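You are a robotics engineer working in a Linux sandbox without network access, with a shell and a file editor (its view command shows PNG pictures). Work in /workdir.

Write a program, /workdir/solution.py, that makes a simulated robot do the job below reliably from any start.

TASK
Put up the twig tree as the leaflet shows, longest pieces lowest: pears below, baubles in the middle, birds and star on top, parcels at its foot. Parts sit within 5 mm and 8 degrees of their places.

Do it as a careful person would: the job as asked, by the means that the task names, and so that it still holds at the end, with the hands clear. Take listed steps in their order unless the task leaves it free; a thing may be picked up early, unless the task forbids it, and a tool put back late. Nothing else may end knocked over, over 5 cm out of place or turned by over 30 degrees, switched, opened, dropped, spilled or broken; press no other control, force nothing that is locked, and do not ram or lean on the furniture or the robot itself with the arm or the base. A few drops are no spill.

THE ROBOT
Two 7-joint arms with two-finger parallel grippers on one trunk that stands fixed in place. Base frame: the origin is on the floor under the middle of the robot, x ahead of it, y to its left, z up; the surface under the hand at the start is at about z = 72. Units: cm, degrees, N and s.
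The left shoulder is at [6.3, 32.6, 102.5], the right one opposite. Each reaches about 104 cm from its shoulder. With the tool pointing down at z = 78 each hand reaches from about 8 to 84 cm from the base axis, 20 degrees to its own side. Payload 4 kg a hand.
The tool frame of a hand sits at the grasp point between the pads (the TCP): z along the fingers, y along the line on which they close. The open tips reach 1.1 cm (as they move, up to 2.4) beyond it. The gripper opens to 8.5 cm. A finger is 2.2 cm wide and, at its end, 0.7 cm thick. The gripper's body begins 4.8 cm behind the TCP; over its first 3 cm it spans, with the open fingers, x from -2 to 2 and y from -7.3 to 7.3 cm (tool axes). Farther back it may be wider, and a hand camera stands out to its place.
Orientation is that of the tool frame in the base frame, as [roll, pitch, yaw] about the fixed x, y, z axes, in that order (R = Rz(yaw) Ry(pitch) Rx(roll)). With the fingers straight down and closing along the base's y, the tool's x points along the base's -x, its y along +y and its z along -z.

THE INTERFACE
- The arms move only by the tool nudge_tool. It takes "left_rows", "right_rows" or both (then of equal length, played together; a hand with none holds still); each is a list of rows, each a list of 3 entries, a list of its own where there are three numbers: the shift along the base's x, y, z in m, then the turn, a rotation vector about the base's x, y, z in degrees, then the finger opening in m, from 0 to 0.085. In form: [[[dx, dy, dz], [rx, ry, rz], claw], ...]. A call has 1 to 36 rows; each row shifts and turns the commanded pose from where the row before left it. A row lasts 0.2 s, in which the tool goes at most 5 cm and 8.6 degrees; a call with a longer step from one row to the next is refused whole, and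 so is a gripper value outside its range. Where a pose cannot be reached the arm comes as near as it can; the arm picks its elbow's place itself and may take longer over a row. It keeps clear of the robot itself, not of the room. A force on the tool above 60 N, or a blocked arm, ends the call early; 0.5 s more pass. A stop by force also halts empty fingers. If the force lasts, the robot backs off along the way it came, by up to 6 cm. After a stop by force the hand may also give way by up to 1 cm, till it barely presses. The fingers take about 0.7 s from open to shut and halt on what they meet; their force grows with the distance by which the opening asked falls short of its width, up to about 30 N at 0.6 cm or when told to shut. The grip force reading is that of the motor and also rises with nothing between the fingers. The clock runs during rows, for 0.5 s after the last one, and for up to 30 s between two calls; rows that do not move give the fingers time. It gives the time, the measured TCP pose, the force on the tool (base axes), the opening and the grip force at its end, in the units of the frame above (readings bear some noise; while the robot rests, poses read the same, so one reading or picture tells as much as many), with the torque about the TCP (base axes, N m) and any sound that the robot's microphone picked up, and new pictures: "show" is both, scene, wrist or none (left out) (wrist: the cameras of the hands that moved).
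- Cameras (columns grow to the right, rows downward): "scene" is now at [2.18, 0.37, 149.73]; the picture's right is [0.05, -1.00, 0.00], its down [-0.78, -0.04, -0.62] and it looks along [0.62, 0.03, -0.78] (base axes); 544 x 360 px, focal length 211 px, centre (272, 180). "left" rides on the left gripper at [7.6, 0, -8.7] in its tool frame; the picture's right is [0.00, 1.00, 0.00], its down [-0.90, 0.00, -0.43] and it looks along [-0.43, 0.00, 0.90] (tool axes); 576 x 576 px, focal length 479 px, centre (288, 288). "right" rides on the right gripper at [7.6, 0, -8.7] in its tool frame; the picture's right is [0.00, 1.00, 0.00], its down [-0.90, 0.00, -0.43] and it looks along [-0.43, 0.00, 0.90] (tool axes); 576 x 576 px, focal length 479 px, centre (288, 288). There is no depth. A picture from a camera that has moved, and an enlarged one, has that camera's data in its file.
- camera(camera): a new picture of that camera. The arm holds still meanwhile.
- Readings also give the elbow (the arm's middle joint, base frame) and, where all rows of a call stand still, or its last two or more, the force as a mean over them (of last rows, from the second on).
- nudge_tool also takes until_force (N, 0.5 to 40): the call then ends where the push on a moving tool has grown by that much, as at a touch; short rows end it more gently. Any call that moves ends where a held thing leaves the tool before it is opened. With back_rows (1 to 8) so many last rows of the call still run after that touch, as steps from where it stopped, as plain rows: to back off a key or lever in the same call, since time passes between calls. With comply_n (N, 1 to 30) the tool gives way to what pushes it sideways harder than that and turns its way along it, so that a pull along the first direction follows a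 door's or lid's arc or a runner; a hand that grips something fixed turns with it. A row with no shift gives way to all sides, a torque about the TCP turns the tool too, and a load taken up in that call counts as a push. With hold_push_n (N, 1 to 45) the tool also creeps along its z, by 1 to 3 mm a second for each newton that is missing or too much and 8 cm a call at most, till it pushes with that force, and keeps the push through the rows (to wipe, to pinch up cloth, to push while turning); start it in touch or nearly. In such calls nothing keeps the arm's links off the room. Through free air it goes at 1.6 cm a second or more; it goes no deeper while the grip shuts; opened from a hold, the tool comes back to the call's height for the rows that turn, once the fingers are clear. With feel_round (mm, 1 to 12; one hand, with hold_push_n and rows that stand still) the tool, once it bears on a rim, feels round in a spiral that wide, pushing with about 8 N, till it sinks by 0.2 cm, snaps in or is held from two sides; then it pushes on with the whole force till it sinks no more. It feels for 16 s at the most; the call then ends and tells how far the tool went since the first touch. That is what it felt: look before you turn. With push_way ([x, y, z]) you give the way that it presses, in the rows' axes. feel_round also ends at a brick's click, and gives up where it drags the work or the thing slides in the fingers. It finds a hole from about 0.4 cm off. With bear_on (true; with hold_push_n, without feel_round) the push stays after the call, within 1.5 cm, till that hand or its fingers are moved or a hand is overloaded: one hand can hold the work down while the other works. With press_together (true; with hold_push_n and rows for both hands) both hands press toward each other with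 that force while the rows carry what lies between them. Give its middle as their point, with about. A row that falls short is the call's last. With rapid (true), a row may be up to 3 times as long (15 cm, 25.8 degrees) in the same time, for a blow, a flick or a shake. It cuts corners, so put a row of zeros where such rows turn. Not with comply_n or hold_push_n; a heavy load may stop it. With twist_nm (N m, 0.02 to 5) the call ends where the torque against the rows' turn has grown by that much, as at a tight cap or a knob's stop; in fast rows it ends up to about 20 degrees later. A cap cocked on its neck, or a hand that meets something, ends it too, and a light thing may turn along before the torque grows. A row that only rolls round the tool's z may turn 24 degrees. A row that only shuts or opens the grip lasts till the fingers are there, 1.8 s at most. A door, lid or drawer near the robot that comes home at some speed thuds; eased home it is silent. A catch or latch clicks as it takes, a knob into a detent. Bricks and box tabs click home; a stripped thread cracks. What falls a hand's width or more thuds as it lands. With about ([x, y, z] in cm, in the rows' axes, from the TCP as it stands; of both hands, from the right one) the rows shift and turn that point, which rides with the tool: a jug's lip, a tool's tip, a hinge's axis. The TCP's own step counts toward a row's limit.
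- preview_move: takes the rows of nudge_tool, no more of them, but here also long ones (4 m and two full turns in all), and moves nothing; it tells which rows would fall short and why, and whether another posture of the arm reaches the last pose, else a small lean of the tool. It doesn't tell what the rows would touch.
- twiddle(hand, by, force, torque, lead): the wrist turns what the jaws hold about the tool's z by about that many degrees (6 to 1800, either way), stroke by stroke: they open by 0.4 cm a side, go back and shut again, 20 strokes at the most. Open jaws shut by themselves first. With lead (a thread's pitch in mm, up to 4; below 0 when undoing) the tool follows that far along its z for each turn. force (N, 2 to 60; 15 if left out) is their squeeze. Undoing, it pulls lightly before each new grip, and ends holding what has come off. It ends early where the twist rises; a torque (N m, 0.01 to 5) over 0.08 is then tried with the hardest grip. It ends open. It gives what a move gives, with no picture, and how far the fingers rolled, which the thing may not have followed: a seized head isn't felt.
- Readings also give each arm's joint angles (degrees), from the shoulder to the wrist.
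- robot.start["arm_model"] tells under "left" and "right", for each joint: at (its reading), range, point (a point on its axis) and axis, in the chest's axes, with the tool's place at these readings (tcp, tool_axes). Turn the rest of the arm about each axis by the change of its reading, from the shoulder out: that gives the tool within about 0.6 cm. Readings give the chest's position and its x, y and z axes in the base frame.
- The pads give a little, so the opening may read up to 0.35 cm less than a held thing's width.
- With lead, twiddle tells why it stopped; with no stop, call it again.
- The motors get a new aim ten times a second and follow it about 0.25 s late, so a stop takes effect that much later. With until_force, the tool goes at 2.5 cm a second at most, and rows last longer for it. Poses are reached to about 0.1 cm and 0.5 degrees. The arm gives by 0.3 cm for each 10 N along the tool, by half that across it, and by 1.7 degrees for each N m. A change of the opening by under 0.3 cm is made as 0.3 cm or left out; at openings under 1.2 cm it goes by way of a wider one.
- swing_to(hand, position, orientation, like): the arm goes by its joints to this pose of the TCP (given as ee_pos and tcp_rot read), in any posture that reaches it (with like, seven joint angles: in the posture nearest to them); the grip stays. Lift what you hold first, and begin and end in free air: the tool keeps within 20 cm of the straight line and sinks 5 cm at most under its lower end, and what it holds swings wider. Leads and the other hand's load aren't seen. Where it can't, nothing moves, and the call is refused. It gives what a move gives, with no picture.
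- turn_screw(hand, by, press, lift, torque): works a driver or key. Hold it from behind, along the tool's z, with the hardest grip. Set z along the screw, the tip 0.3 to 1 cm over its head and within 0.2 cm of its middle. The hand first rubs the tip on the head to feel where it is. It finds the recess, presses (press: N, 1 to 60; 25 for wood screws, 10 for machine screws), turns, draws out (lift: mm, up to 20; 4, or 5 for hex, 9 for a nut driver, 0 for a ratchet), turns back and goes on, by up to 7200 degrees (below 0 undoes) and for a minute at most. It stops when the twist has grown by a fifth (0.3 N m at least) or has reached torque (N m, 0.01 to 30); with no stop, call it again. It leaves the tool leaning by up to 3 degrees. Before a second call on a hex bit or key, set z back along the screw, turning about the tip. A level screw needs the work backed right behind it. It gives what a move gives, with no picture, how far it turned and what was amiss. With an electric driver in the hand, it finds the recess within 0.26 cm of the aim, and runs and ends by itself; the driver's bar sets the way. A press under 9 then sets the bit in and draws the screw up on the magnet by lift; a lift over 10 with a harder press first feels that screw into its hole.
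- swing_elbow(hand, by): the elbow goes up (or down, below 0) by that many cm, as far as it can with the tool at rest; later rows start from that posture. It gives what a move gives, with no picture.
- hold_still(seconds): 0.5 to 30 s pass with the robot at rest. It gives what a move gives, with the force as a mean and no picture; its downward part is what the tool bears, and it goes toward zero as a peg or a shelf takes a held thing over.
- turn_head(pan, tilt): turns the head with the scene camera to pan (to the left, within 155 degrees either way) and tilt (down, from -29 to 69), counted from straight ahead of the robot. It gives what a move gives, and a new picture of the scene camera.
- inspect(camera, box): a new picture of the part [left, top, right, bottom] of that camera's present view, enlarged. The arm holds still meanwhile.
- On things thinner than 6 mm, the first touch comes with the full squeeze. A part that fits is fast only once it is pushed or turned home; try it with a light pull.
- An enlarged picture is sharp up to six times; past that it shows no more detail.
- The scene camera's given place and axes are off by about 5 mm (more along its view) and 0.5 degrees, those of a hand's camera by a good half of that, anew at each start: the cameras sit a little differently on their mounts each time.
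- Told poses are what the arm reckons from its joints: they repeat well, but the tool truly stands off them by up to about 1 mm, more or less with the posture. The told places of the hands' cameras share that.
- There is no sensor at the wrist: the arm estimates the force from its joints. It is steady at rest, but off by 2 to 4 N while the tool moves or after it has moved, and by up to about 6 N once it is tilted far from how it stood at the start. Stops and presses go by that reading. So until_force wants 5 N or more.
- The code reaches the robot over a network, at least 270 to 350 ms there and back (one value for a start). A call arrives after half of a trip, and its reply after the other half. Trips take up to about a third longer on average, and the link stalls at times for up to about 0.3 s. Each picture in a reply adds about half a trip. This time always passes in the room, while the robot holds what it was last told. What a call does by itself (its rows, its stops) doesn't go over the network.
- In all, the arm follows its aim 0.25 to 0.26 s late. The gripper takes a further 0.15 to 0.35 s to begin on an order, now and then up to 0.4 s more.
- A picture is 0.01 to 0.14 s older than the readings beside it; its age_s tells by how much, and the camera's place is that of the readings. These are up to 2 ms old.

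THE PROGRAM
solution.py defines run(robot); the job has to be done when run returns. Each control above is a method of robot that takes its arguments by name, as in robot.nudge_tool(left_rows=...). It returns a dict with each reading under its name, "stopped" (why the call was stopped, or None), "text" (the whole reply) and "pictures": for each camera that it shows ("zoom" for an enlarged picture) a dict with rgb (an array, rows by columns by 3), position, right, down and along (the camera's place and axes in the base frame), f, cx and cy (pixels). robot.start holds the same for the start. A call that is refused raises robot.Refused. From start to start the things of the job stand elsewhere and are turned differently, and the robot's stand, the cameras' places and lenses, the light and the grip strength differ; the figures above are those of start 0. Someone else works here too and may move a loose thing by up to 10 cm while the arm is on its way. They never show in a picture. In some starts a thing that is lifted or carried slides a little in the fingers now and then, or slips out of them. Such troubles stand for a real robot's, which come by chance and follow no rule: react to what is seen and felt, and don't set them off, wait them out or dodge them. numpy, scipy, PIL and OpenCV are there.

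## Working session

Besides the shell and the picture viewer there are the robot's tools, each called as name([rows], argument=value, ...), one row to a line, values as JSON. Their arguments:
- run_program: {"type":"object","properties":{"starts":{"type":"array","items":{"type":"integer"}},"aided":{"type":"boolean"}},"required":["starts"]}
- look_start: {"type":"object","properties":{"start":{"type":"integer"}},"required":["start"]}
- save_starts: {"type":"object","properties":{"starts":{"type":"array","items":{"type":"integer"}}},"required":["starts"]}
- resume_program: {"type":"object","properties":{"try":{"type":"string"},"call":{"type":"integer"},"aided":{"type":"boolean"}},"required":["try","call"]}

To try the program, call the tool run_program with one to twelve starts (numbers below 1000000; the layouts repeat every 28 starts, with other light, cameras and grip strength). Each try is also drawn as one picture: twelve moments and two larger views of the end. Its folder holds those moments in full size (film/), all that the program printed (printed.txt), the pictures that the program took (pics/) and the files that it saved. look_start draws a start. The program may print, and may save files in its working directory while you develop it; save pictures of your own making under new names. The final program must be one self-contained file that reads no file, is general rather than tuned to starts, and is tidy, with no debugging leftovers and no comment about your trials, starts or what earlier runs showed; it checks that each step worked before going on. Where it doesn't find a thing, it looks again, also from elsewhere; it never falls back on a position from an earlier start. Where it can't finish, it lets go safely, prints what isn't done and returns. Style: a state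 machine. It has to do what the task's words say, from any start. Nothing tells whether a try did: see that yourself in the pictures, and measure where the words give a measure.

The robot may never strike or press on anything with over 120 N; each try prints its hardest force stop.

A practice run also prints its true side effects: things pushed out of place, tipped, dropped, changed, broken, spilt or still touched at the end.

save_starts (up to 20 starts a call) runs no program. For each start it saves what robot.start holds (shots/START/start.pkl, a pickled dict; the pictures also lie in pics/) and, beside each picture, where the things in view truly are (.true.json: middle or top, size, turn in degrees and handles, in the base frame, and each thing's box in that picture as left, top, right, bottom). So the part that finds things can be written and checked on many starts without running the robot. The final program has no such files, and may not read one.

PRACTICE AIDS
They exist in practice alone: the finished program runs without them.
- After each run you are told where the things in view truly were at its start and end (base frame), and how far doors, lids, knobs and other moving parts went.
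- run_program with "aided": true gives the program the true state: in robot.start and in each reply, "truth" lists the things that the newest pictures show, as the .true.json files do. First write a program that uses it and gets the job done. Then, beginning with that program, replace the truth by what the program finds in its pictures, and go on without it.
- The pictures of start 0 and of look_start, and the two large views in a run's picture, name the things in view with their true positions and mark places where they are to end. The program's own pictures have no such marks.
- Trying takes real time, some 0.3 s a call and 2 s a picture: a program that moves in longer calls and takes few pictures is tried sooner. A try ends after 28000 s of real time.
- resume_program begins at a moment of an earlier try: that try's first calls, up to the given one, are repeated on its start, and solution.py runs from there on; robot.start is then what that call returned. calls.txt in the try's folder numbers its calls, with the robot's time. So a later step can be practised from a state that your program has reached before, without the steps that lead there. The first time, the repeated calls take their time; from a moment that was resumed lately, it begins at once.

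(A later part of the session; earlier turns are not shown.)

```bash
cd /workdir; cat src/d_*.py
```

```text
# ---------------------------------------------------------------------------
# Finding things: paints in the pictures, their evidence in space, and a search for each kind's pose.
# ---------------------------------------------------------------------------

PLAUSIBLE, LIKELY, SURE = 0.2, 0.35, 0.45  # Merits of a sighting.
SPAN = 67  # The survey covers the table so far to either side.
# Paint, weight, then the mean and the spread of (magenta, warmth, brightness), taken against the table's.
PALETTE = [
    (PLAIN, 20, -0.005, 0.015, 0.0, 0.018, 0.03, 0.1), (PLAIN, 8, 0.02, -0.04, 0.1, 0.016, 0.032, 0.12),
    (PLAIN, 6, 0.01, 0.0, -0.3, 0.021, 0.042, 0.2), (PLAIN, 0.5, -0.01, 0.1, -0.8, 0.03, 0.08, 0.4),
    (BARK, 1.4, 0.13, -0.02, -0.3, 0.028, 0.07, 0.25), (BARK, 0.8, 0.12, 0.13, -1.0, 0.04, 0.1, 0.35),
    (GOLD, 0.3, -0.25, 0.23, 0.45, 0.09, 0.16, 0.2), (GOLD, 0.4, -0.41, 0.7, -0.28, 0.11, 0.17, 0.3),
    (GOLD, 0.4, -0.88, 1.4, -0.72, 0.2, 0.25, 0.3),
    (WHITE, 1, 0.06, -0.23, 0.6, 0.035, 0.04, 0.2), (WHITE, 1, 0.0, -0.14, -0.03, 0.045, 0.045, 0.22),
    (RED, 0.3, 1.3, 0.9, -0.63, 0.25, 0.2, 0.35), (RED, 0.3, 0.85, 0.44, 0.06, 0.2, 0.15, 0.25),
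    (BLUE, 0.2, 0.01, -0.88, 0.36, 0.08, 0.2, 0.2), (BLUE, 0.3, 0.03, -1.37, -0.69, 0.1, 0.28, 0.4),
    (PURPLE, 0.3, 1.0, -0.6, -0.2, 0.2, 0.1, 0.5),
    (GREEN, 2, -0.52, -0.19, -0.15, 0.09, 0.05, 0.2), (GREEN, 0.3, -0.4, -0.15, -0.7, 0.15, 0.08, 0.4),
    (WOOD, 2, -0.035, 0.2, 0.4, 0.025, 0.055, 0.13), (WOOD, 0.4, -0.13, 0.04, 0.44, 0.05, 0.07, 0.09),
    (WOOD, 0.5, -0.06, 0.36, -0.23, 0.03, 0.08, 0.3), (BLACK, 1, 0.07, -0.33, -0.5, 0.04, 0.05, 0.35),
]
TINT_LOW, TINT_STEP, TINT_CELLS = np.array([-1.3, -1.9, -2.2]), np.array([0.015, 0.03, 0.08]), (190, 124, 42)


@functools.cache
def paint_table():
    """The likeliest paint for each cell of the tint space."""
    axes = np.ix_(*[low + step * (np.arange(n) + 0.5) for low, step, n in zip(TINT_LOW, TINT_STEP, TINT_CELLS)])
    best, table = np.zeros(TINT_CELLS), np.zeros(TINT_CELLS, np.uint8)
    for paint, weight, *numbers in PALETTE:
        far = sum(((axis - mean) / spread) ** 2 for axis, mean, spread in zip(axes, numbers, numbers[3:]))
        odds = weight / np.prod(numbers[3:]) * (1 + far / 10) ** -6.5
        table[odds > best] = paint
        best = np.maximum(best, odds)
    return table


def tints(view):
    """Each pixel's magenta, warmth and brightness."""
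    logs = np.log(cv2.GaussianBlur(view.rgb.astype(np.float32), (0, 0), 0.8) + 4)
    return cv2.transform(logs, np.array([[1, -2, 1], [1, 0, -1], [1 / 3, 1 / 3, 1 / 3]], np.float32))


def tints_against_table(view):
    """The tints less those of the table in the same picture, which are near what its camera saw of it before."""
    tint, before = tints(view), view.hand.table_tint
    sample = tint[::6, ::6].reshape(-1, 3)
    sample = sample[(np.abs(sample - before) < [0.1, 0.13, 1.0]).all(1)]
    return tint - (np.median(sample, axis=0) if len(sample) > 200 else before)


def silhouette(view, solids, margin):
    """The pixels that these (shape, pose) cover, and so many more around them."""
    covered = np.zeros(view.rgb.shape[:2], np.uint8)
    for shape, place in solids:
        for points in (apply(place, solid) for solid in shape.solids):
            if view.local(points)[:, 2].min() > 1:
                loop = cv2.convexHull(view.project(points).astype(np.int32))
                cv2.fillConvexPoly(covered, loop, 1)
                cv2.polylines(covered, [loop], True, 1, 2 * margin + 1)
    return covered > 0


def paint_map(view, table=None, known=()):
    """The paint at each pixel; UNSEEN on the robot, beyond the table's outline and on known things."""
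    cells = np.clip((tints_against_table(view) - TINT_LOW) / TINT_STEP, 0, np.subtract(TINT_CELLS, 1)).astype(np.intp)
    paints = paint_table()[cells[..., 0], cells[..., 1], cells[..., 2]]
    paints[silhouette(view, view.masks, 4)] = UNSEEN
    racks = [(shape, place) for shape, place in known if WOOD in shape.paints]
    if racks:
        paints[(paints == WOOD) & ~silhouette(view, racks, 3)] = GOLD
    for shape, place in known:
        covered = silhouette(view, [(shape, place)], 2)
        if covered.any():
            paints[covered & np.isin(paints, list({WHITE, *shape.paints} - {PLAIN, WOOD}))] = UNSEEN
    if table is not None:
        coarse = np.stack(np.meshgrid(*[np.arange(2, n, 4) for n in view.size]), -1)
        beyond = table_margin(table, view.on_level(coarse, TABLE)) < 0
        paints[beyond.repeat(4, 0).repeat(4, 1)[:view.size[1], :view.size[0]]] = UNSEEN
    return paints


def tally(views, maps, corner, step, nx, ny):
    """How many views show each paint at each cell of a level grid."""
    counts = np.zeros((UNSEEN, ny * nx), np.float32)
    for view, paints in zip(views, maps):
        lens = np.array([[view.f, 0, view.centre[0]], [0, view.f, view.centre[1]], [0, 0, 1]])
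        warp = lens @ np.column_stack([view.pose[0, :3] * step, view.pose[1, :3] * step, view.local(corner)])
        layer = cv2.warpPerspective(paints, warp, (nx, ny), flags=cv2.INTER_NEAREST | cv2.WARP_INVERSE_MAP,
                                    borderValue=UNSEEN).ravel()
        seen = np.flatnonzero(layer != UNSEEN)
        counts[layer[seen], seen] += 1
    return counts.reshape(UNSEEN, ny, nx)


def table_outline(views):
    """The near right and far left corner of the table top, as far as the views show it."""
    def extent(lines):
        return np.median([np.flatnonzero(line)[[0, -1]] for line in lines if line.any()], axis=0).astype(int)

    corner = np.array([0, -SPAN, TABLE])
    counts = tally(views, [paint_map(view) for view in views], corner, 0.5, 260, 4 * SPAN)
    labels, count = ndimage.label(ndimage.binary_opening(counts[PLAIN] > 0.5 * counts.sum(0), np.ones((5, 5))))
    if not count:
        raise Trouble("the table is not to be seen")
    top = labels == 1 + np.bincount(labels.ravel())[1:].argmax()
    near, far = extent(top)
    return corner[:2] + 0.5 * np.column_stack([(near, far), extent(top.T[near:far])])


def table_margin(table, points):
    """How far inside the table's outline these points are."""
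    return np.minimum(points[..., :2] - table[0], table[1] - points[..., :2]).min(-1)


class Volume:
    """For each paint and each small cell of a box: how well the views agree that the cell has that paint."""

    STEP = 0.3

    def __init__(self, views, low, high, table, known=()):
        self.views, self.low, self.known = list(views), np.asarray(low, float), list(known)
        nx, ny, nz = self.cells = np.ceil((high - self.low) / self.STEP).astype(int)
        self.evidence = np.zeros((UNSEEN, nz, ny, nx), np.int8)
        self._peaks = {}
        maps = [paint_map(view, table, [thing.solid for thing in known]) for view in views]
        for k in range(nz):
            corner = self.low + k * self.STEP * EZ
            counts = tally(views, maps, corner, self.STEP, nx, ny)
            seen = counts.sum(0)
            votes = 0.8 * counts + 0.2 * seen - 1.2 * counts[PLAIN]
            votes[WHITE] += 0.7 * counts[PLAIN]  # In the shade, white has the tint of the table.
            votes[STEEL] = 0.7 * counts[WHITE] + 0.3 * seen
            if corner[2] > TABLE + 2.4:
                votes[BARK] -= 1.2 * counts[WOOD]
            self.evidence[:, k] = 100 * votes / (seen + 0.3)

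    def peaks(self, paint, width):
        """Places where a lump of this paint, about so wide, stands out; the clearest first."""
        if (paint, width) not in self._peaks:
            size = (int(width / self.STEP) | 1,) * 2
            smooth = np.array([cv2.blur(layer.astype(np.int16), size) for layer in self.evidence[paint]])
            smooth = (smooth[:-2] + smooth[1:-1] + smooth[2:]) // 3
            cells = np.argwhere(smooth > 20)
            cells = cells[np.argsort(-smooth[tuple(cells.T)])]
            places, found = self.low + self.STEP * (cells[:, ::-1] + EZ), []
            while len(places) and len(found) < 150:
                found.append(places[0])
                places = places[(((places - places[0]) * [1, 1, 0.5]) ** 2).sum(1) > max(width, 1.2) ** 2]
            found = np.reshape(found, (-1, 3))
            for shape, place in (thing.solid for thing in self.known):
                found = found[shape.heights(apply(inv(place), found)) > 0.2]
            self._peaks[paint, width] = found
        return self._peaks[paint, width]

    def score(self, kind, rots, origins):
        """The mean evidence at the kind's probes, for stacks of rotations and origins."""
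        spots = np.reshape(rots, (-1, 3)).astype(np.float32) @ (kind.probes.T / self.STEP)
        spots = spots.reshape(*rots.shape[:-1], -1)
        spots += ((origins - self.low) / self.STEP + 0.5)[..., None].astype(np.float32)
        sunk = np.maximum(TABLE - self.low[2] - self.STEP * (spots[..., 2, :].min(-1) - 0.5), 0)
        index = kind.probe_paints.astype(np.int32)
        for k in (2, 1, 0):
            index = index * int(self.cells[k]) + spots[..., k, :].clip(0, self.cells[k] - 1).astype(np.int32)
        return self.evidence.take(index).mean(-1) / 100 - 0.3 * sunk

    def guesses(self, kind, count, level=None):
        """Rough poses for things of this kind, the likeliest first; upright ones if a level is given."""
        rng, upright = np.random.default_rng(0), level is not None
        anchor, paint, width = kind.anchor
        tried = np.array([turn(EZ * yaw) for yaw in range(0, 360, 6)])
        if not upright:
            tried = all_turns(3000 if kind.shape.radius > 3 else 300)
        rots, origins = [], []
        for place in self.peaks(paint, width)[:20 * count]:
            at = place - tried @ anchor
            if upright:
                at[:, 2] = level
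            best = np.argsort(-self.score(kind, tried, at))[:5]
            rots, origins = rots + list(tried[best]), origins + list(at[best])
        if not rots:
            return []
        rots, origins = np.array(rots), np.array(origins)
        freedom = np.array([1, 1, 0, 0, 0, 1] if upright else [1] * 6) * np.repeat([1, 1.5 / kind.shape.radius], 3)
        for size in np.geomspace(0.5 * max(width, 1.0), 0.08, 10):
            steps = rng.normal(size=(32, 6)) * freedom * size * (np.arange(32) > 0)[:, None]
            new_rots = Rotation.from_rotvec(steps[:, 3:]).as_matrix() @ rots[:, None]
            new_origins = (origins + rots @ kind.shape.centre)[:, None] + steps[:, :3] - new_rots @ kind.shape.centre
            scores = self.score(kind, new_rots, new_origins)
            rows = np.argsort(-scores.max(1))[:max(20 * count, int(0.8 * len(rots)))]
            pick = rows, scores[rows].argmax(1)
            rots, origins, scores = new_rots[pick], new_origins[pick], scores[pick]
        guesses = []
        for place, score in zip(map(pose, origins, rots), scores):
            rivals = [other for other in guesses
                      if np.linalg.norm(apply(place, anchor) - apply(other, anchor)) < 2 * width + 1]
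            if score > 0.15 and len(rivals) < 3 - upright and all(kind.apart(place, other) > 1.5 for other in rivals):
                guesses.append(place)
        return guesses[:count]


@functools.cache
def all_turns(count):
    return Rotation.random(count, random_state=0).as_matrix()


def best_views(views, shape, place, count):
    """The views that show most of a shape at this pose, at the largest size."""
    points = apply(place, shape.points[::max(1, len(shape.points) // 24)])
    shown = []
    for view in views:
        inside = view.inside(view.project(points))
        share = (inside & ~view.hidden(points)).mean() if inside.any() else 0
        shown.append(share ** 2 * view.scale(points.mean(0)))
    return [views[k] for k in np.argsort(shown)[::-1][:count] if shown[k] > 0.1 * max(shown)]


def sighting(volume, kind, place, upright, reaches):
    """A thing fitted to the volume's views from this pose on. An upright one is given more credit."""
    body = Body(kind.shape, place, best_views(volume.views, kind.shape, place, 5), UPRIGHT if upright else FREE)
    fit([body], reaches, [thing.solid for thing in volume.known])
    colour = volume.score(kind, body.pose[:3, :3], body.pose[:3, 3])
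    sunk = max(TABLE - 0.2 - apply(body.pose, kind.shape.firm_points)[:, 2].min(), 0)
    thing = Thing(kind, body.pose, (body.score + 0.08 * upright - sunk) * np.sqrt(max(colour, 0)), upright)
    thing.dev = (body.score, colour)  #D
    return thing


def jolted(kind, place, upright, rng):
    """The pose, moved and turned a little at random; now and then also rolled about the thing's length."""
    step = rng.normal(size=6) * ([1, 1, 0, 0, 0, 1] if upright else 1) * np.repeat([0.25, 12], 3)
    middle = kind.probes.mean(0)
    length = np.linalg.svd(kind.probes - middle)[2][0]
    roll = rng.uniform(-180, 180) if not upright and rng.random() < 0.5 else 0
    return shifted(place @ pose(middle, turn(roll * length)) @ pose(rot=turn(step[3:])) @ pose(-middle), step[:3])


def find(volume, wanted):
    """Things of the wanted kinds (a kind may be listed twice), the best founded first; some may be missing."""
    def chosen():
        missing, found = list(wanted), []
        for thing in sorted(seen, key=lambda thing: -thing.merit):
            if thing.kind in missing and thing.merit > PLAUSIBLE and not any(map(thing.overlaps, volume.known + found)):
                missing.remove(thing.kind)
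                found.append(thing)
        return found

    seen, rng = [], np.random.default_rng(0)
    for kind in dict.fromkeys(wanted):
        standing = TABLE - kind.shape.points[:, 2].min()
        reaches = (1.5, 0.8, 0.4, 0.2) if kind.flat else (0.8, 0.5, 0.3, 0.15)
        for level in (standing,) if kind.flat else (standing, RACK_TOP, None):
            guesses = volume.guesses(kind, (2 if level else 4) * wanted.count(kind) + 2, level)
            seen += [sighting(volume, kind, place, bool(level), reaches) for place in guesses]
    for thing in chosen():
        for k in range(0 if thing.merit > 0.7 else 3 if thing.merit > 0.55 else 18):
            upright = thing.upright and (thing.kind.flat or k % 3 == 0)
            place = jolted(thing.kind, thing.pose, upright, rng)
            seen.append(sighting(volume, thing.kind, place, upright, (0.8, 0.5, 0.3, 0.15)))
            thing = max(thing, seen[-1], key=lambda thing: thing.merit)
    DEV.seen = seen  #D
    return chosen()


def search(views, low, high, table, wanted, known):
    """Finds the wanted things in a box. What is found for sure is masked, and the rest is looked for again."""
    found, missing = [], list(wanted)
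    while missing:
        more = find(Volume(views, low, high, table, known + found), missing)
        sure = [thing for thing in more if thing.merit > SURE]
        if not sure:
            return found + more
        found += sure
        for thing in sure:
            missing.remove(thing.kind)
    return found


@functools.cache
def tumbles(kind):
    """Turns about its anchor that cover all the ways in which a thing may lie."""
    kept, anchor = [], kind.anchor[0]
    for rot in [*Rotation.create_group("O").as_matrix(), *all_turns(1500)]:
        if all(gap(kind.like(pose(rot=rot), other), other)[1] > (30 if kind.folds else 13) for other in kept):
            kept.append(pose(rot=rot))
    return pose(anchor) @ np.array(kept) @ pose(-anchor)


def find_turn(thing, views, others):
    """Fits a small part anew from turns all round, for views that show it large. It likely rests on the table."""
    def credit(body):
        off_table = abs(apply(body.pose, shape.points)[:, 2].min() - TABLE)
        return (body.score - 0.55) * body.seen - 200 * min(off_table, 0.3) + 15 * (body in upright)

    shape, anchor = thing.kind.shape, thing.kind.anchor[0]
    upright = [Body(shape, yawed(yaw, apply(thing.pose, anchor) - anchor), views, (2, 2, 2, 0.2, 0.2, 30))
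               for yaw in range(0, 360, 30)]
    bodies = upright + [Body(shape, place, views, pivot=anchor) for place in thing.pose @ tumbles(thing.kind)]
    for reaches, kept in (((0.6, 0.35, 0.2), 24), ((0.3, 0.15, 0.08), 1)):
        for body in bodies:
            fit([body], reaches, others)
        bodies = sorted(bodies, key=credit)[-kept:]
    return Thing(thing.kind, bodies[0].pose, bodies[0].score, angle(bodies[0].pose[:3, 2], EZ) < 2)
```

```bash
cd /workdir; cat src/e_*.py
```

```text
# ---------------------------------------------------------------------------
# The arms: kinematics, and the robot's controls.
# ---------------------------------------------------------------------------

UPPER_ARM, FOREARM, WRIST_TO_TCP = 42.08, 31.43, 30.95
JOINT_LOW = np.array([-172, -123, -172, 14, -172, 10, -171])
JOINT_HIGH = np.array([172, 123, 172, 142, 172, 114, 171])
SWIVEL = 55.0
DOWN = np.diag([-1.0, 1.0, -1.0])
CAMERA = pose((7.635, 0, -8.665), frame((-0.4302, 0, 0.9024), (-0.9024, 0, -0.4302)))
MOUNT_SLACK = (0.4, 0.4, 0.6, 0.5, 0.5, 0.5)


class Arm:
    """One arm with its hand and camera. `mount` is how the camera sits otherwise than it is told to,
    and `offset` how far the whole hand stands off its told place."""

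    def __init__(self, robot, name):
        self.robot, self.name = robot, name
        self.side = 1 if name == "left" else -1
        model = robot.start["arm_model"][name]
        chest = pose(robot.start["chest position"], np.transpose(robot.start["chest axes"]))
        self.rest_joints = np.array(model["at"], float)
        self.rest_points, self.rest_axes = apply(chest, model["point"]), unit(model["axis"]) @ chest[:3, :3].T
        self.rest_tool = chest @ pose(model["tcp"], frame(model["tool_axes"][2], model["tool_axes"][1]))
        self.skews = np.cross(np.eye(3), self.rest_axes[:, None])
        self.shoulder = self.rest_points[1]
        self.mount, self.offset = np.eye(4), np.zeros(3)
        self.other = self.load = self.hold = self.fingers = self.table_tint = None
        self.bias, self.sightings = np.zeros(3), 0
        self.read(robot.start)
        self.agree_with(View(robot.start["pictures"][name], self))
        self.opening = min(self.width, 8.5)

    def read(self, reply):
        def reading(key):
            return np.array(reply[f"{self.name}_{key}"], float)

        rot = Rotation.from_euler("xyz", reading("tcp_rot"), degrees=True).as_matrix()
        self.tool = pose(reading("ee_pos") + self.bias + self.offset, rot)
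        self.joints = reading("joint angles")
        self.width = float(reading("width"))
        self.force = reading("wrist_force")  #D

    def corrected(self, camera):
        return shifted(camera @ self.mount, self.offset)

    def agree_with(self, view):
        """Takes the tool's pose from a new picture's camera, and learns the steady bias of the readings from that."""
        tool = shifted(view.told @ inv(CAMERA), self.offset)
        self.sightings += 1
        self.bias = self.bias + (tool - self.tool)[:3, 3] / min(self.sightings, 8)
        self.tool = tool

    @property
    def home(self):
        """Where the hand waits, out of the way; with a load it stays over the table."""
        spot = (42, 41 * self.side, 104) if self.load else (40, 54 * self.side, 104)
        return pose(spot, turn(EY * -8) @ turn(EZ * -90 * self.side) @ DOWN)

    @property
    def load_pose(self):
        return self.tool @ inv(self.hold.tool)

    def holds_on(self):
        """Whether the fingers are still kept apart by their load."""
        return self.width > max(self.hold.width - 0.6, 0.25)

    def chain(self, joints):
        """The tool's pose, and a point on each joint's axis, and those axes."""
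        change = np.radians(joints - self.rest_joints)[:, None, None]
        links = np.tile(np.eye(4), (7, 1, 1))
        links[:, :3, :3] += np.sin(change) * self.skews + (1 - np.cos(change)) * self.skews @ self.skews
        links[:, :3, 3] = self.rest_points - (links[:, :3, :3] @ self.rest_points[..., None])[..., 0]
        for k in range(1, 7):
            links[k] = links[k - 1] @ links[k]
        points = (links[:, :3, :3] @ self.rest_points[..., None])[..., 0] + links[:, :3, 3]
        return links[6] @ self.rest_tool, points, (links[:, :3, :3] @ self.rest_axes[..., None])[..., 0]

    def swivel_axes(self, wrist):
        line = unit(wrist - self.shoulder)
        up = unit(EZ - line[..., 2:] * line)
        return line, up, self.side * np.cross(up, line)

    def swivel(self, joints):
        """How far the elbow leans outward from its highest place."""
        elbow, wrist = self.chain(joints)[1][[3, 5]]
        _, up, out = self.swivel_axes(wrist)
        return float(np.degrees(np.arctan2((elbow - self.shoulder) @ out, (elbow - self.shoulder) @ up)))

    @property
    def usual(self):
        """Whether shoulder, elbow and wrist are bent the way that `postures` has them."""
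        return min(self.joints[1], self.joints[5], self.swivel(self.joints)) > 0

    def postures(self, tools, swivel=SWIVEL):
        """Joint angles, to a few degrees, for a stack of tool poses. Out of reach, the elbow's angle is 0."""
        def between(a, b, axis):
            return np.arctan2((np.cross(a, b) * axis).sum(-1), (a * b).sum(-1))

        tools = np.asarray(tools)
        hand = tools[..., :3, 2]
        wrist = tools[..., :3, 3] - WRIST_TO_TCP * hand
        span = np.linalg.norm(wrist - self.shoulder, axis=-1, keepdims=True).clip(12, UPPER_ARM + FOREARM - 1e-3)
        line, up, out = self.swivel_axes(wrist)
        along = (UPPER_ARM ** 2 - FOREARM ** 2 + span ** 2) / (2 * span)
        cos, sin, _ = bearing(swivel)
        upper = unit(along * line + np.sqrt(UPPER_ARM ** 2 - along ** 2) * (cos * up + sin * out))
        fore = unit(span * line - UPPER_ARM * upper)
        hinges = [unit(np.cross(a, b)) for a, b in ((EZ, upper), (upper, fore), (fore, hand))]
        return [-self.side, 1, self.side, 1, self.side, 1, self.side] * np.degrees(np.stack([
            between(EY, hinges[0], EZ), between(EZ, upper, hinges[0]), between(hinges[0], hinges[1], upper),
            between(upper, fore, hinges[1]), between(hinges[1], hinges[2], fore), between(fore, hand, hinges[2]),
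            between(hinges[2], -tools[..., :3, 1], hand)], -1))

    def ease(self, tools):
        """By how many degrees the joints stay clear of their limits over the usual range of the elbow;
        less where the wrist comes near the robot's trunk."""
        wrist = tools[..., :2, 3] - WRIST_TO_TCP * tools[..., :2, 2]
        rooms = [joint_room(self.postures(tools, SWIVEL + more)) for more in (-10, 10)]
        return np.min(rooms + [3 * (np.linalg.norm(wrist, axis=-1) - 27), 3 * (wrist[..., 0] - 14)], axis=0)

    def follow(self, joints, path):
        """The postures along a path, as the robot picks them (least joint motion); None past a limit."""
        postures = []
        for target in path:
            for share in (0.5, 1.0):
                tool, points, axes = self.chain(joints)
                jacobian = np.hstack([np.cross(axes, tool[:3, 3] - points), axes]).T
                error = np.r_[target[:3, 3] - tool[:3, 3], cv2.Rodrigues(target[:3, :3] @ tool[:3, :3].T)[0][:, 0]]
                joints = joints + share * np.degrees(jacobian.T @ np.linalg.solve(jacobian @ jacobian.T, error))
            if joint_room(joints) < min(0, joint_room(self.joints) - 0.5):
                return None
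            postures.append(joints)
        return postures

    def spine(self, tool, joints=None):
        """Points along the arm's links, from the middle of the upper arm to the back of the hand;
        in the usual posture for this pose unless another is given."""
        points = self.chain(self.postures(tool) if joints is None else joints)[1]
        corners = [points[2], points[3], apply(tool, -WRIST_TO_TCP * EZ), apply(tool, -20 * EZ)]
        return np.vstack([np.linspace(a, b, n) for a, b, n in zip(corners, corners[1:], (5, 8, 4))])

    def call(self, control, **arguments):
        try:
            reply = getattr(self.robot, control)(**arguments)
        except self.robot.Refused as refusal:
            raise Trouble(f"{control} was refused: {refusal}") from refusal
        for arm in (self, self.other):
            if f"{arm.name}_ee_pos" in reply:
                arm.read(reply)
        return reply

    def play(self, path, **options):
        """Runs through these poses, a row each. Returns why the robot stopped early, or None."""
        poses = [self.tool] + list(path)
        rows = [[((b[:3, 3] - a[:3, 3]) / 100).tolist(), turn_vector(b[:3, :3] @ a[:3, :3].T).tolist(),
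                 self.opening / 100] for a, b in zip(poses, poses[1:])]
        for k in range(0, len(rows), 36):
            stopped = self.call("nudge_tool", **{f"{self.name}_rows": rows[k:k + 36]}, **options)["stopped"]
            if stopped:
                return stopped
        return None

    def slide(self, target, step=2.0, **options):
        """Goes straight to a pose."""
        return self.play(glide(self.tool, target, step, min(8.0, 4 * step)), **options)

    def grip(self, opening):
        self.opening = float(np.clip(opening, 0, 8.5))
        self.play([self.tool])

    def swing(self, target):
        """Goes to a pose by its joints, to end in the usual posture."""
        self.call("swing_to", hand=self.name, position=target[:3, 3].tolist(),
                  orientation=Rotation.from_matrix(target[:3, :3]).as_euler("xyz", degrees=True).tolist(),
                  like=self.postures(target).tolist())

    def set_elbow(self, joints):
        """Swings the elbow to where it is in this posture."""
        rise = self.chain(joints)[1][3, 2] - self.chain(self.joints)[1][3, 2]
        if abs(rise) > 1:
            self.call("swing_elbow", hand=self.name, by=float(rise))
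        if not self.usual:
            raise Trouble(f"the {self.name} elbow has swung the wrong way")

    def masks(self):
        """This arm as (shape, pose), for what it hides in a picture."""
        elbow, wrist = self.chain(self.joints)[1][[3, 5]]
        links = [(rod(elbow, wrist, 6, 5.5, 8), BLACK), (rod(wrist, apply(self.tool, (0, 0, -20)), 5.5, 4.5, 8), BLACK)]
        return [(gripper(self.width), self.tool), (Shape(links), np.eye(4))]

    def clouds(self):
        """This arm and its load as something to keep clear of."""
        hand = apply(self.tool, gripper(np.ceil(self.width)).skin(1.2))
        clouds = [(self.spine(self.tool, self.joints), 7.0), (hand, 0.5)]
        return clouds + [(apply(self.load_pose, self.load.kind.shape.skin(0.45)), 0.3)] if self.load else clouds

    def picture(self, target=None, radius=np.inf):
        """A picture from this hand, enlarged to show `radius` around the target if one is given."""
        zoom, lens = 1, self.robot.start["pictures"][self.name]
        size = len(lens["rgb"])
        if target is not None:
            local = apply(inv(self.tool @ CAMERA @ self.mount), target)
            zoom = max([1] + [z for z in (1.5, 2, 3, 4) if size / z > 2 * radius * lens["f"] / local[2]])
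        if zoom > 1:
            side = int(size / zoom)
            corner = np.clip(size / 2 + lens["f"] * local[:2] / local[2] - side / 2, 0, size - side).astype(int)
            shot = self.call("inspect", camera=self.name, box=[*corner.tolist(), *(corner + side).tolist()])
            picture = shot["pictures"]["zoom"]
        else:
            picture = self.call("camera", camera=self.name)["pictures"][self.name]
        view = View(picture, self)
        self.agree_with(view)
        view.masks = [(gripper(self.width), self.tool)] + self.other.masks()
        DEV.view(view)  #D
        return view

    def look_at_fingers(self):
        """Finds roughly how the camera sits, and its colour cast, from the half shut fingers over the table."""
        self.grip(3.0)
        view, found = self.picture(), []
        self.table_tint = np.median(tints(view)[:view.size[1] // 2].reshape(-1, 3), axis=0)
        view.masks, self.fingers = [], Body(finger_shape(self.width), self.tool, [view], FIXED)
        for guess in itertools.product((0, -0.4, 0.4), (0, -0.4, 0.4), (0,)):
            view.pose = view.told @ pose(guess)
            fit([self.fingers], (0.5, 0.3, 0.2, 0.1, 0.05, 0.03), loose=[([view], MOUNT_SLACK)], count=300)
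            found.append((self.fingers.score, view.pose))
            if self.fingers.score > 0.88:
                break
        self.mount = inv(view.told) @ max(found, key=lambda pair: pair[0])[1]
        DEV.log("fingers", self.name, max(f[0] for f in found), len(found), show(self.mount))  #D
        self.grip(8.5)

    def sight_base(self, base, views):
        """Finds closely how the camera sits, from its fingers and these views. Returns the base's pose as seen."""
        [view] = self.fingers.views
        view.pose = view.told @ self.mount
        body = Body(*base.solid, views, (1, 1, 1, 0.1, 0.1, 3))
        [change] = fit([self.fingers, body], (0.6, 0.4, 0.2, 0.1, 0.06, 0.04),
                       loose=[([view] + views, MOUNT_SLACK)], count=300)
        DEV.log("sight", self.name, np.array([hits.mean() for hits in body.hits.values()]), show(self.mount @ change), body.pose[:3, 3], self.fingers.score)  #D
        if sum(hits.mean() > CONFIRMED for hits in body.hits.values()) < 3:
            raise Trouble("the base is not seen well")
        self.mount = self.mount @ change
        return body.pose


def joint_room(joints):
    return np.minimum(joints - JOINT_LOW, JOINT_HIGH - joints).min(-1)


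def swing_and_roll(a, b):
    """The turn from pose a to pose b: the swing of the z axis (a rotation vector), and the roll about it."""
    swing = swing_between(a[:3, 2], b[:3, 2])
    return swing, yaw_of((turn(swing) @ a[:3, :3]).T @ b[:3, :3])


def glide(a, b, step=4.0, turn_step=8.0, laps=0):
    """Poses on the straight way from a to b, with `laps` more full turns about the tool's axis."""
    swing, roll = swing_and_roll(a, b)
    roll += 360 * laps
    shift = b[:3, 3] - a[:3, 3]
    count = int(max(np.linalg.norm(shift) / step, np.hypot(np.linalg.norm(swing), roll) / turn_step)) + 1
    return [pose(a[:3, 3] + t * shift, turn(t * swing) @ a[:3, :3] @ turn(t * roll * EZ))
            for t in np.arange(1, count + 1) / count]
```

```bash
cd /workdir; cat src/f_*.py src/g_*.py
```

```text
# ---------------------------------------------------------------------------
# Keeping clear of things, and finding ways through the air.
# ---------------------------------------------------------------------------

AMPLE = 3.0
ROBOT_FRONT = 17.0


class Clutter:
    """What stands around, as clouds of (points, pad): each point keeps things off by its pad.
    Unless it is `free`, the table and the robot's trunk count as well."""

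    def __init__(self, clouds, free=False):
        self.free = free
        self.points = np.vstack([points for points, _ in clouds]).astype(np.float32)
        self.pads = np.concatenate([np.full(len(points), pad, np.float32) for points, pad in clouds])
        self.squares = (self.points ** 2).sum(1)

    def room(self, shape, place, table=True):
        """How far a shape at this pose stays from everything, up to AMPLE."""
        centre = apply(place, shape.centre).astype(np.float32)
        near = self.squares - 2 * self.points @ centre + centre @ centre < (shape.radius + AMPLE + self.pads) ** 2
        local, pads = apply(inv(place), self.points[near]), self.pads[near]
        near = (np.abs(local - shape.centre) - shape.half).max(1, initial=0) < AMPLE + pads
        room = (shape.heights(local[near]) - pads[near]).min(initial=AMPLE)
        if self.free:
            return float(room)
        low = apply(place, shape.firm_points).min(0)
        return float(min(room, low[0] - ROBOT_FRONT, low[2] - TABLE if table else AMPLE))

    def arm_room(self, spine):
        high = self.points[:, 2] + self.pads > spine[:, 2].min() - 6 - AMPLE
        spans = cdist(spine, self.points[high]) - self.pads[high]
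        return float(min(spans.min(initial=99), spine[:, 2].min() - TABLE) - 6)

    def hand_room(self, arm, tool):
        """The room around a hand at this pose, with what it carries."""
        room = self.room(gripper(max(arm.width, arm.opening)), tool)
        return min(room, self.room(arm.load.kind.shape, tool @ inv(arm.hold.tool))) if arm.load else room


class Router:
    """Finds a way for an arm to a goal. A route is a list of legs, each a posture to set out from and a path."""

    def __init__(self, arm, goal, clutter):
        self.arm, self.start, self.goal, self.clutter = arm, arm.tool, goal, clutter
        self.ends = [(end, max(clutter.hand_room(arm, end), -1)) for end in (arm.tool, goal)]
        self.arm_need = min(1.0, clutter.arm_room(arm.spine(arm.tool, arm.joints)) - 0.3)
        self._lines = {}

    def line(self, a, b):
        """The straight path between two poses, rolling so that the last joint keeps off its stop; None if blocked."""
        def clear(tool):
            need = min(room - 0.2 * abs(room) + (gap(tool, end)[0] / 14) ** 3 for end, room in self.ends)
            return self.clutter.hand_room(arm, tool) > min(need, 1.5) - 0.03

        arm, key = self.arm, a.tobytes() + b.tobytes()
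        if key not in self._lines:
            rolls = arm.postures([a, b])[:, 6]
            if a is self.start:
                rolls[0] = arm.joints[6]
            laps = round((arm.side * (rolls[1] - rolls[0]) - swing_and_roll(a, b)[1]) / 360)
            path = glide(a, b, laps=laps)
            within_reach = joint_room(arm.postures(path) * [1, 1, 1, 1, 1, 1, 0]).min() > -12
            self._lines[key] = path if within_reach and all(map(clear, glide(a, b, 2.0, 6, laps))) else None
        return self._lines[key]

    def detours(self):
        """Lists of poses to pass through, the plain ones first."""
        def raised(end, z, back):
            inward = unit((centre - end[:3, 3]) * [1, 1, 0])
            return shifted(end, back * inward + max(z - end[2, 3], 0) * EZ)

        start, goal, rng = self.start, self.goal, np.random.default_rng(0)
        centre, top = np.array([40, 30 * self.arm.side, 100]), max(start[2, 3], goal[2, 3])
        yield []
        for z, back in ((top, 0), (top + 5, 0), (top + 10, 0), (top + 5, 10), (top + 16, 5), (top + 10, 20), (106, 12)):
            first, last = raised(start, z, back), raised(goal, z, back)
            yield from ([first], [last], [first, last])
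        moves = [far * way for way in [EZ, *directions(40)[:24]] for far in (7, 16)]
        firsts = [way for way in [backed(start, 8)] + [shifted(start, by) for by in moves] if self.line(start, way)]
        lasts = [way for way in [backed(goal, 8)] + [shifted(goal, by) for by in moves] if self.line(way, goal)]
        for k in range(240 if firsts and lasts else 0):
            first, last = firsts[rng.integers(len(firsts))], lasts[rng.integers(len(lasts))]
            middle = centre + rng.uniform(-1, 1, 3) * [14, 30, 12]
            between = [[], [pose(middle, start[:3, :3]), pose(middle, goal[:3, :3])],
                       [raised(end, *rng.uniform((95, 0), (114, 15))) for end in (first, last)],
                       [pose(middle, DOWN @ turn(EZ * rng.uniform(-180, 180)))]]
            yield [first, *between[k % 4], last]

    def leg(self, joints, tool, path):
        """A posture at this pose from which the arm follows the path well, and the posture at its end; or None."""
        arm, ways = self.arm, []
        swivel = arm.swivel(joints)
        for wanted in (None, SWIVEL, 80, 35):
            start = joints
            if wanted and abs(wanted - swivel) > 10:
                guess = joints + wrap(arm.postures(tool, wanted) - arm.postures(tool, swivel))
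                start = (arm.follow(guess, [tool] * 2) or [None])[-1]
            elif wanted:
                continue
            postures = start is not None and arm.follow(start, path)
            passed = [(tool, start), *zip(path[::-2], postures[::-2])] if postures else []
            if passed and all(self.clutter.arm_room(arm.spine(*stance)) > self.arm_need for stance in passed):
                ways.append((max(abs(arm.swivel(q) - SWIVEL) for q in postures[::-3]), start, postures[-1]))
                if ways[-1][0] < 28:
                    break
        stray, start, end = min(ways, key=lambda way: way[0], default=(np.inf, None, None))
        return (None if start is joints else start, end) if stray < max(46, abs(swivel - SWIVEL) + 3) else None

    def legs(self, joints, tool, path):
        """The legs along a path, and the posture at its end; or None. A long path may be taken in halves."""
        leg = self.leg(joints, tool, path)
        if leg:
            return [(leg[0], path)], leg[1]
        half = len(path) // 2
        first = half > 6 and self.legs(joints, tool, path[:half])
        second = first and self.legs(first[1], path[half - 1], path[half:])
        return (first[0] + second[0], second[1]) if second else None

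    def route(self, then=(), tries=None):
        """A route from whose end the arm can go on through the poses `then`; or None. Its last leg has no path."""
        onward = [tool for a, b in zip([self.goal, *then], then) for tool in glide(a, b)] or [self.goal]
        for between in itertools.islice(self.detours(), tries):
            between = [corner for corner in between if min(max(gap(corner, end)) for end, _ in self.ends) > 0.01]
            corners = [self.start, *between, self.goal]
            if not all(self.line(a, b) for a, b in zip(corners, corners[1:])):
                continue
            joints, route = self.arm.joints, []
            for a, b in zip(corners, corners[1:]):
                found = self.legs(joints, a, self.line(a, b))
                if not found:
                    break
                route, joints = route + found[0], found[1]
            last = found and self.leg(joints, self.goal, onward)
            if last:
                return route + [(last[0], [])]
        return None
# ---------------------------------------------------------------------------
# What is known about the table.
# ---------------------------------------------------------------------------

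PARTS = [step.kind for step in leaflet_steps()[1:]]
UNSURVEYED = np.array(list(itertools.product(range(28, 108, 4), (-SPAN, SPAN), range(74, 102, 4))), float)
UNSEARCHED = np.array(list(itertools.product(range(28, 108, 4), range(-SPAN, SPAN, 4), [80])), float)


class Thing:
    """A thing: its kind, its pose, and how well the pictures bear that out. While it is held, its pose is stale."""

    def __init__(self, kind, place, merit=0.0, upright=False):
        self.kind, self.pose, self.merit, self.upright = kind, place, merit, upright

    @property
    def solid(self):
        return self.kind.shape, self.pose

    @property
    def centre(self):
        return apply(self.pose, self.kind.shape.centre)

    @property
    def cloud(self):
        spacing, pad = (1.4, 0.6) if self.kind is LEAFLET else (0.7, 0.05) if self.kind.flat else (0.45, 0.05)
        return apply(self.pose, self.kind.shape.skin(spacing)), pad

    def overlaps(self, other):
        """Whether the two cannot both be there. A peg may be in a socket, and a part some way in the base."""
        def within(a, b):
            inside = b.kind.shape.heights(apply(inv(b.pose) @ a.pose, a.kind.probes)) < 0
            return (inside & (a.kind.probe_paints != STEEL)).mean() > (0.4 if b.kind is BASE else 0.2)

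        near = np.linalg.norm(self.centre - other.centre) < self.kind.shape.radius + other.kind.shape.radius
        return near and (within(self, other) or within(other, self))

    def settle(self):
        """Sets it on the table top, or down into the holder, if it seems to be about there."""
        above = apply(self.pose, self.kind.shape.firm_points)[:, 2].min() - TABLE
        if self.upright and abs(self.pose[2, 3] - RACK_TOP) < 0.25:
            self.pose = shifted(self.pose, (RACK_TOP - self.pose[2, 3]) * EZ)
        elif above < 0.3:
            self.pose = shifted(self.pose, -above * EZ)


class Scene:
    """The things that rest on the table, and the steps with the parts that have been seated."""

    def __init__(self):
        self.table, self.things, self.steps = None, [], leaflet_steps()

    @property
    def base(self):
        return self.steps[0].part

    @property
    def tree(self):
        return [step.part for step in self.steps if step.part]

    @property
    def loose(self):
        return [thing for thing in self.things if not thing.kind.flat and thing not in self.tree]

    def add(self, things):
        for thing in things:
            thing.settle()
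            self.things.append(thing)
            if thing.kind is BASE:
                self.steps[0].part = thing

    def open_steps(self):
        """The steps that may be taken next."""
        waiting = [step for step in self.steps if not step.part]
        return [step for step in waiting if step.stage == waiting[0].stage]

    def claim(self):
        """Counts the parts that are found to sit in a place as seated there."""
        for step, part in itertools.product(self.steps[1:], self.loose):
            if not step.part and step.parent.part and part.kind is step.kind and step.takes(part.pose):
                step.part, step.sound = part, True

    def holds_for(self, thing):
        """The holds to pick a thing up by. One that is in a joint of the tree would jam if drawn out by its far end."""
        in_joint = any(step.parent.part and gap(step.place, thing.pose)[0] < 2 for step in self.steps[1:])
        return thing.kind.firm_holds if in_joint else thing.kind.holds

    def solids(self, without=()):
        return [thing.solid for thing in self.things if thing not in without]

    def clutter(self, without=(), more=()):
        unknown = [(UNSURVEYED, 0.0)] + [(UNSEARCHED, 2.0)] * (self.table is None)
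        return Clutter([thing.cloud for thing in self.things if thing not in without] + unknown + list(more))

    def clouds_to_come(self, stage):
        """The parts that are not yet on the tree, but will be before this stage is over."""
        return [Thing(step.kind, step.place).cloud for step in self.steps if not step.part and step.stage <= stage]

    def move_tree(self, motion):
        for part in self.tree:
            part.pose = motion @ part.pose
```

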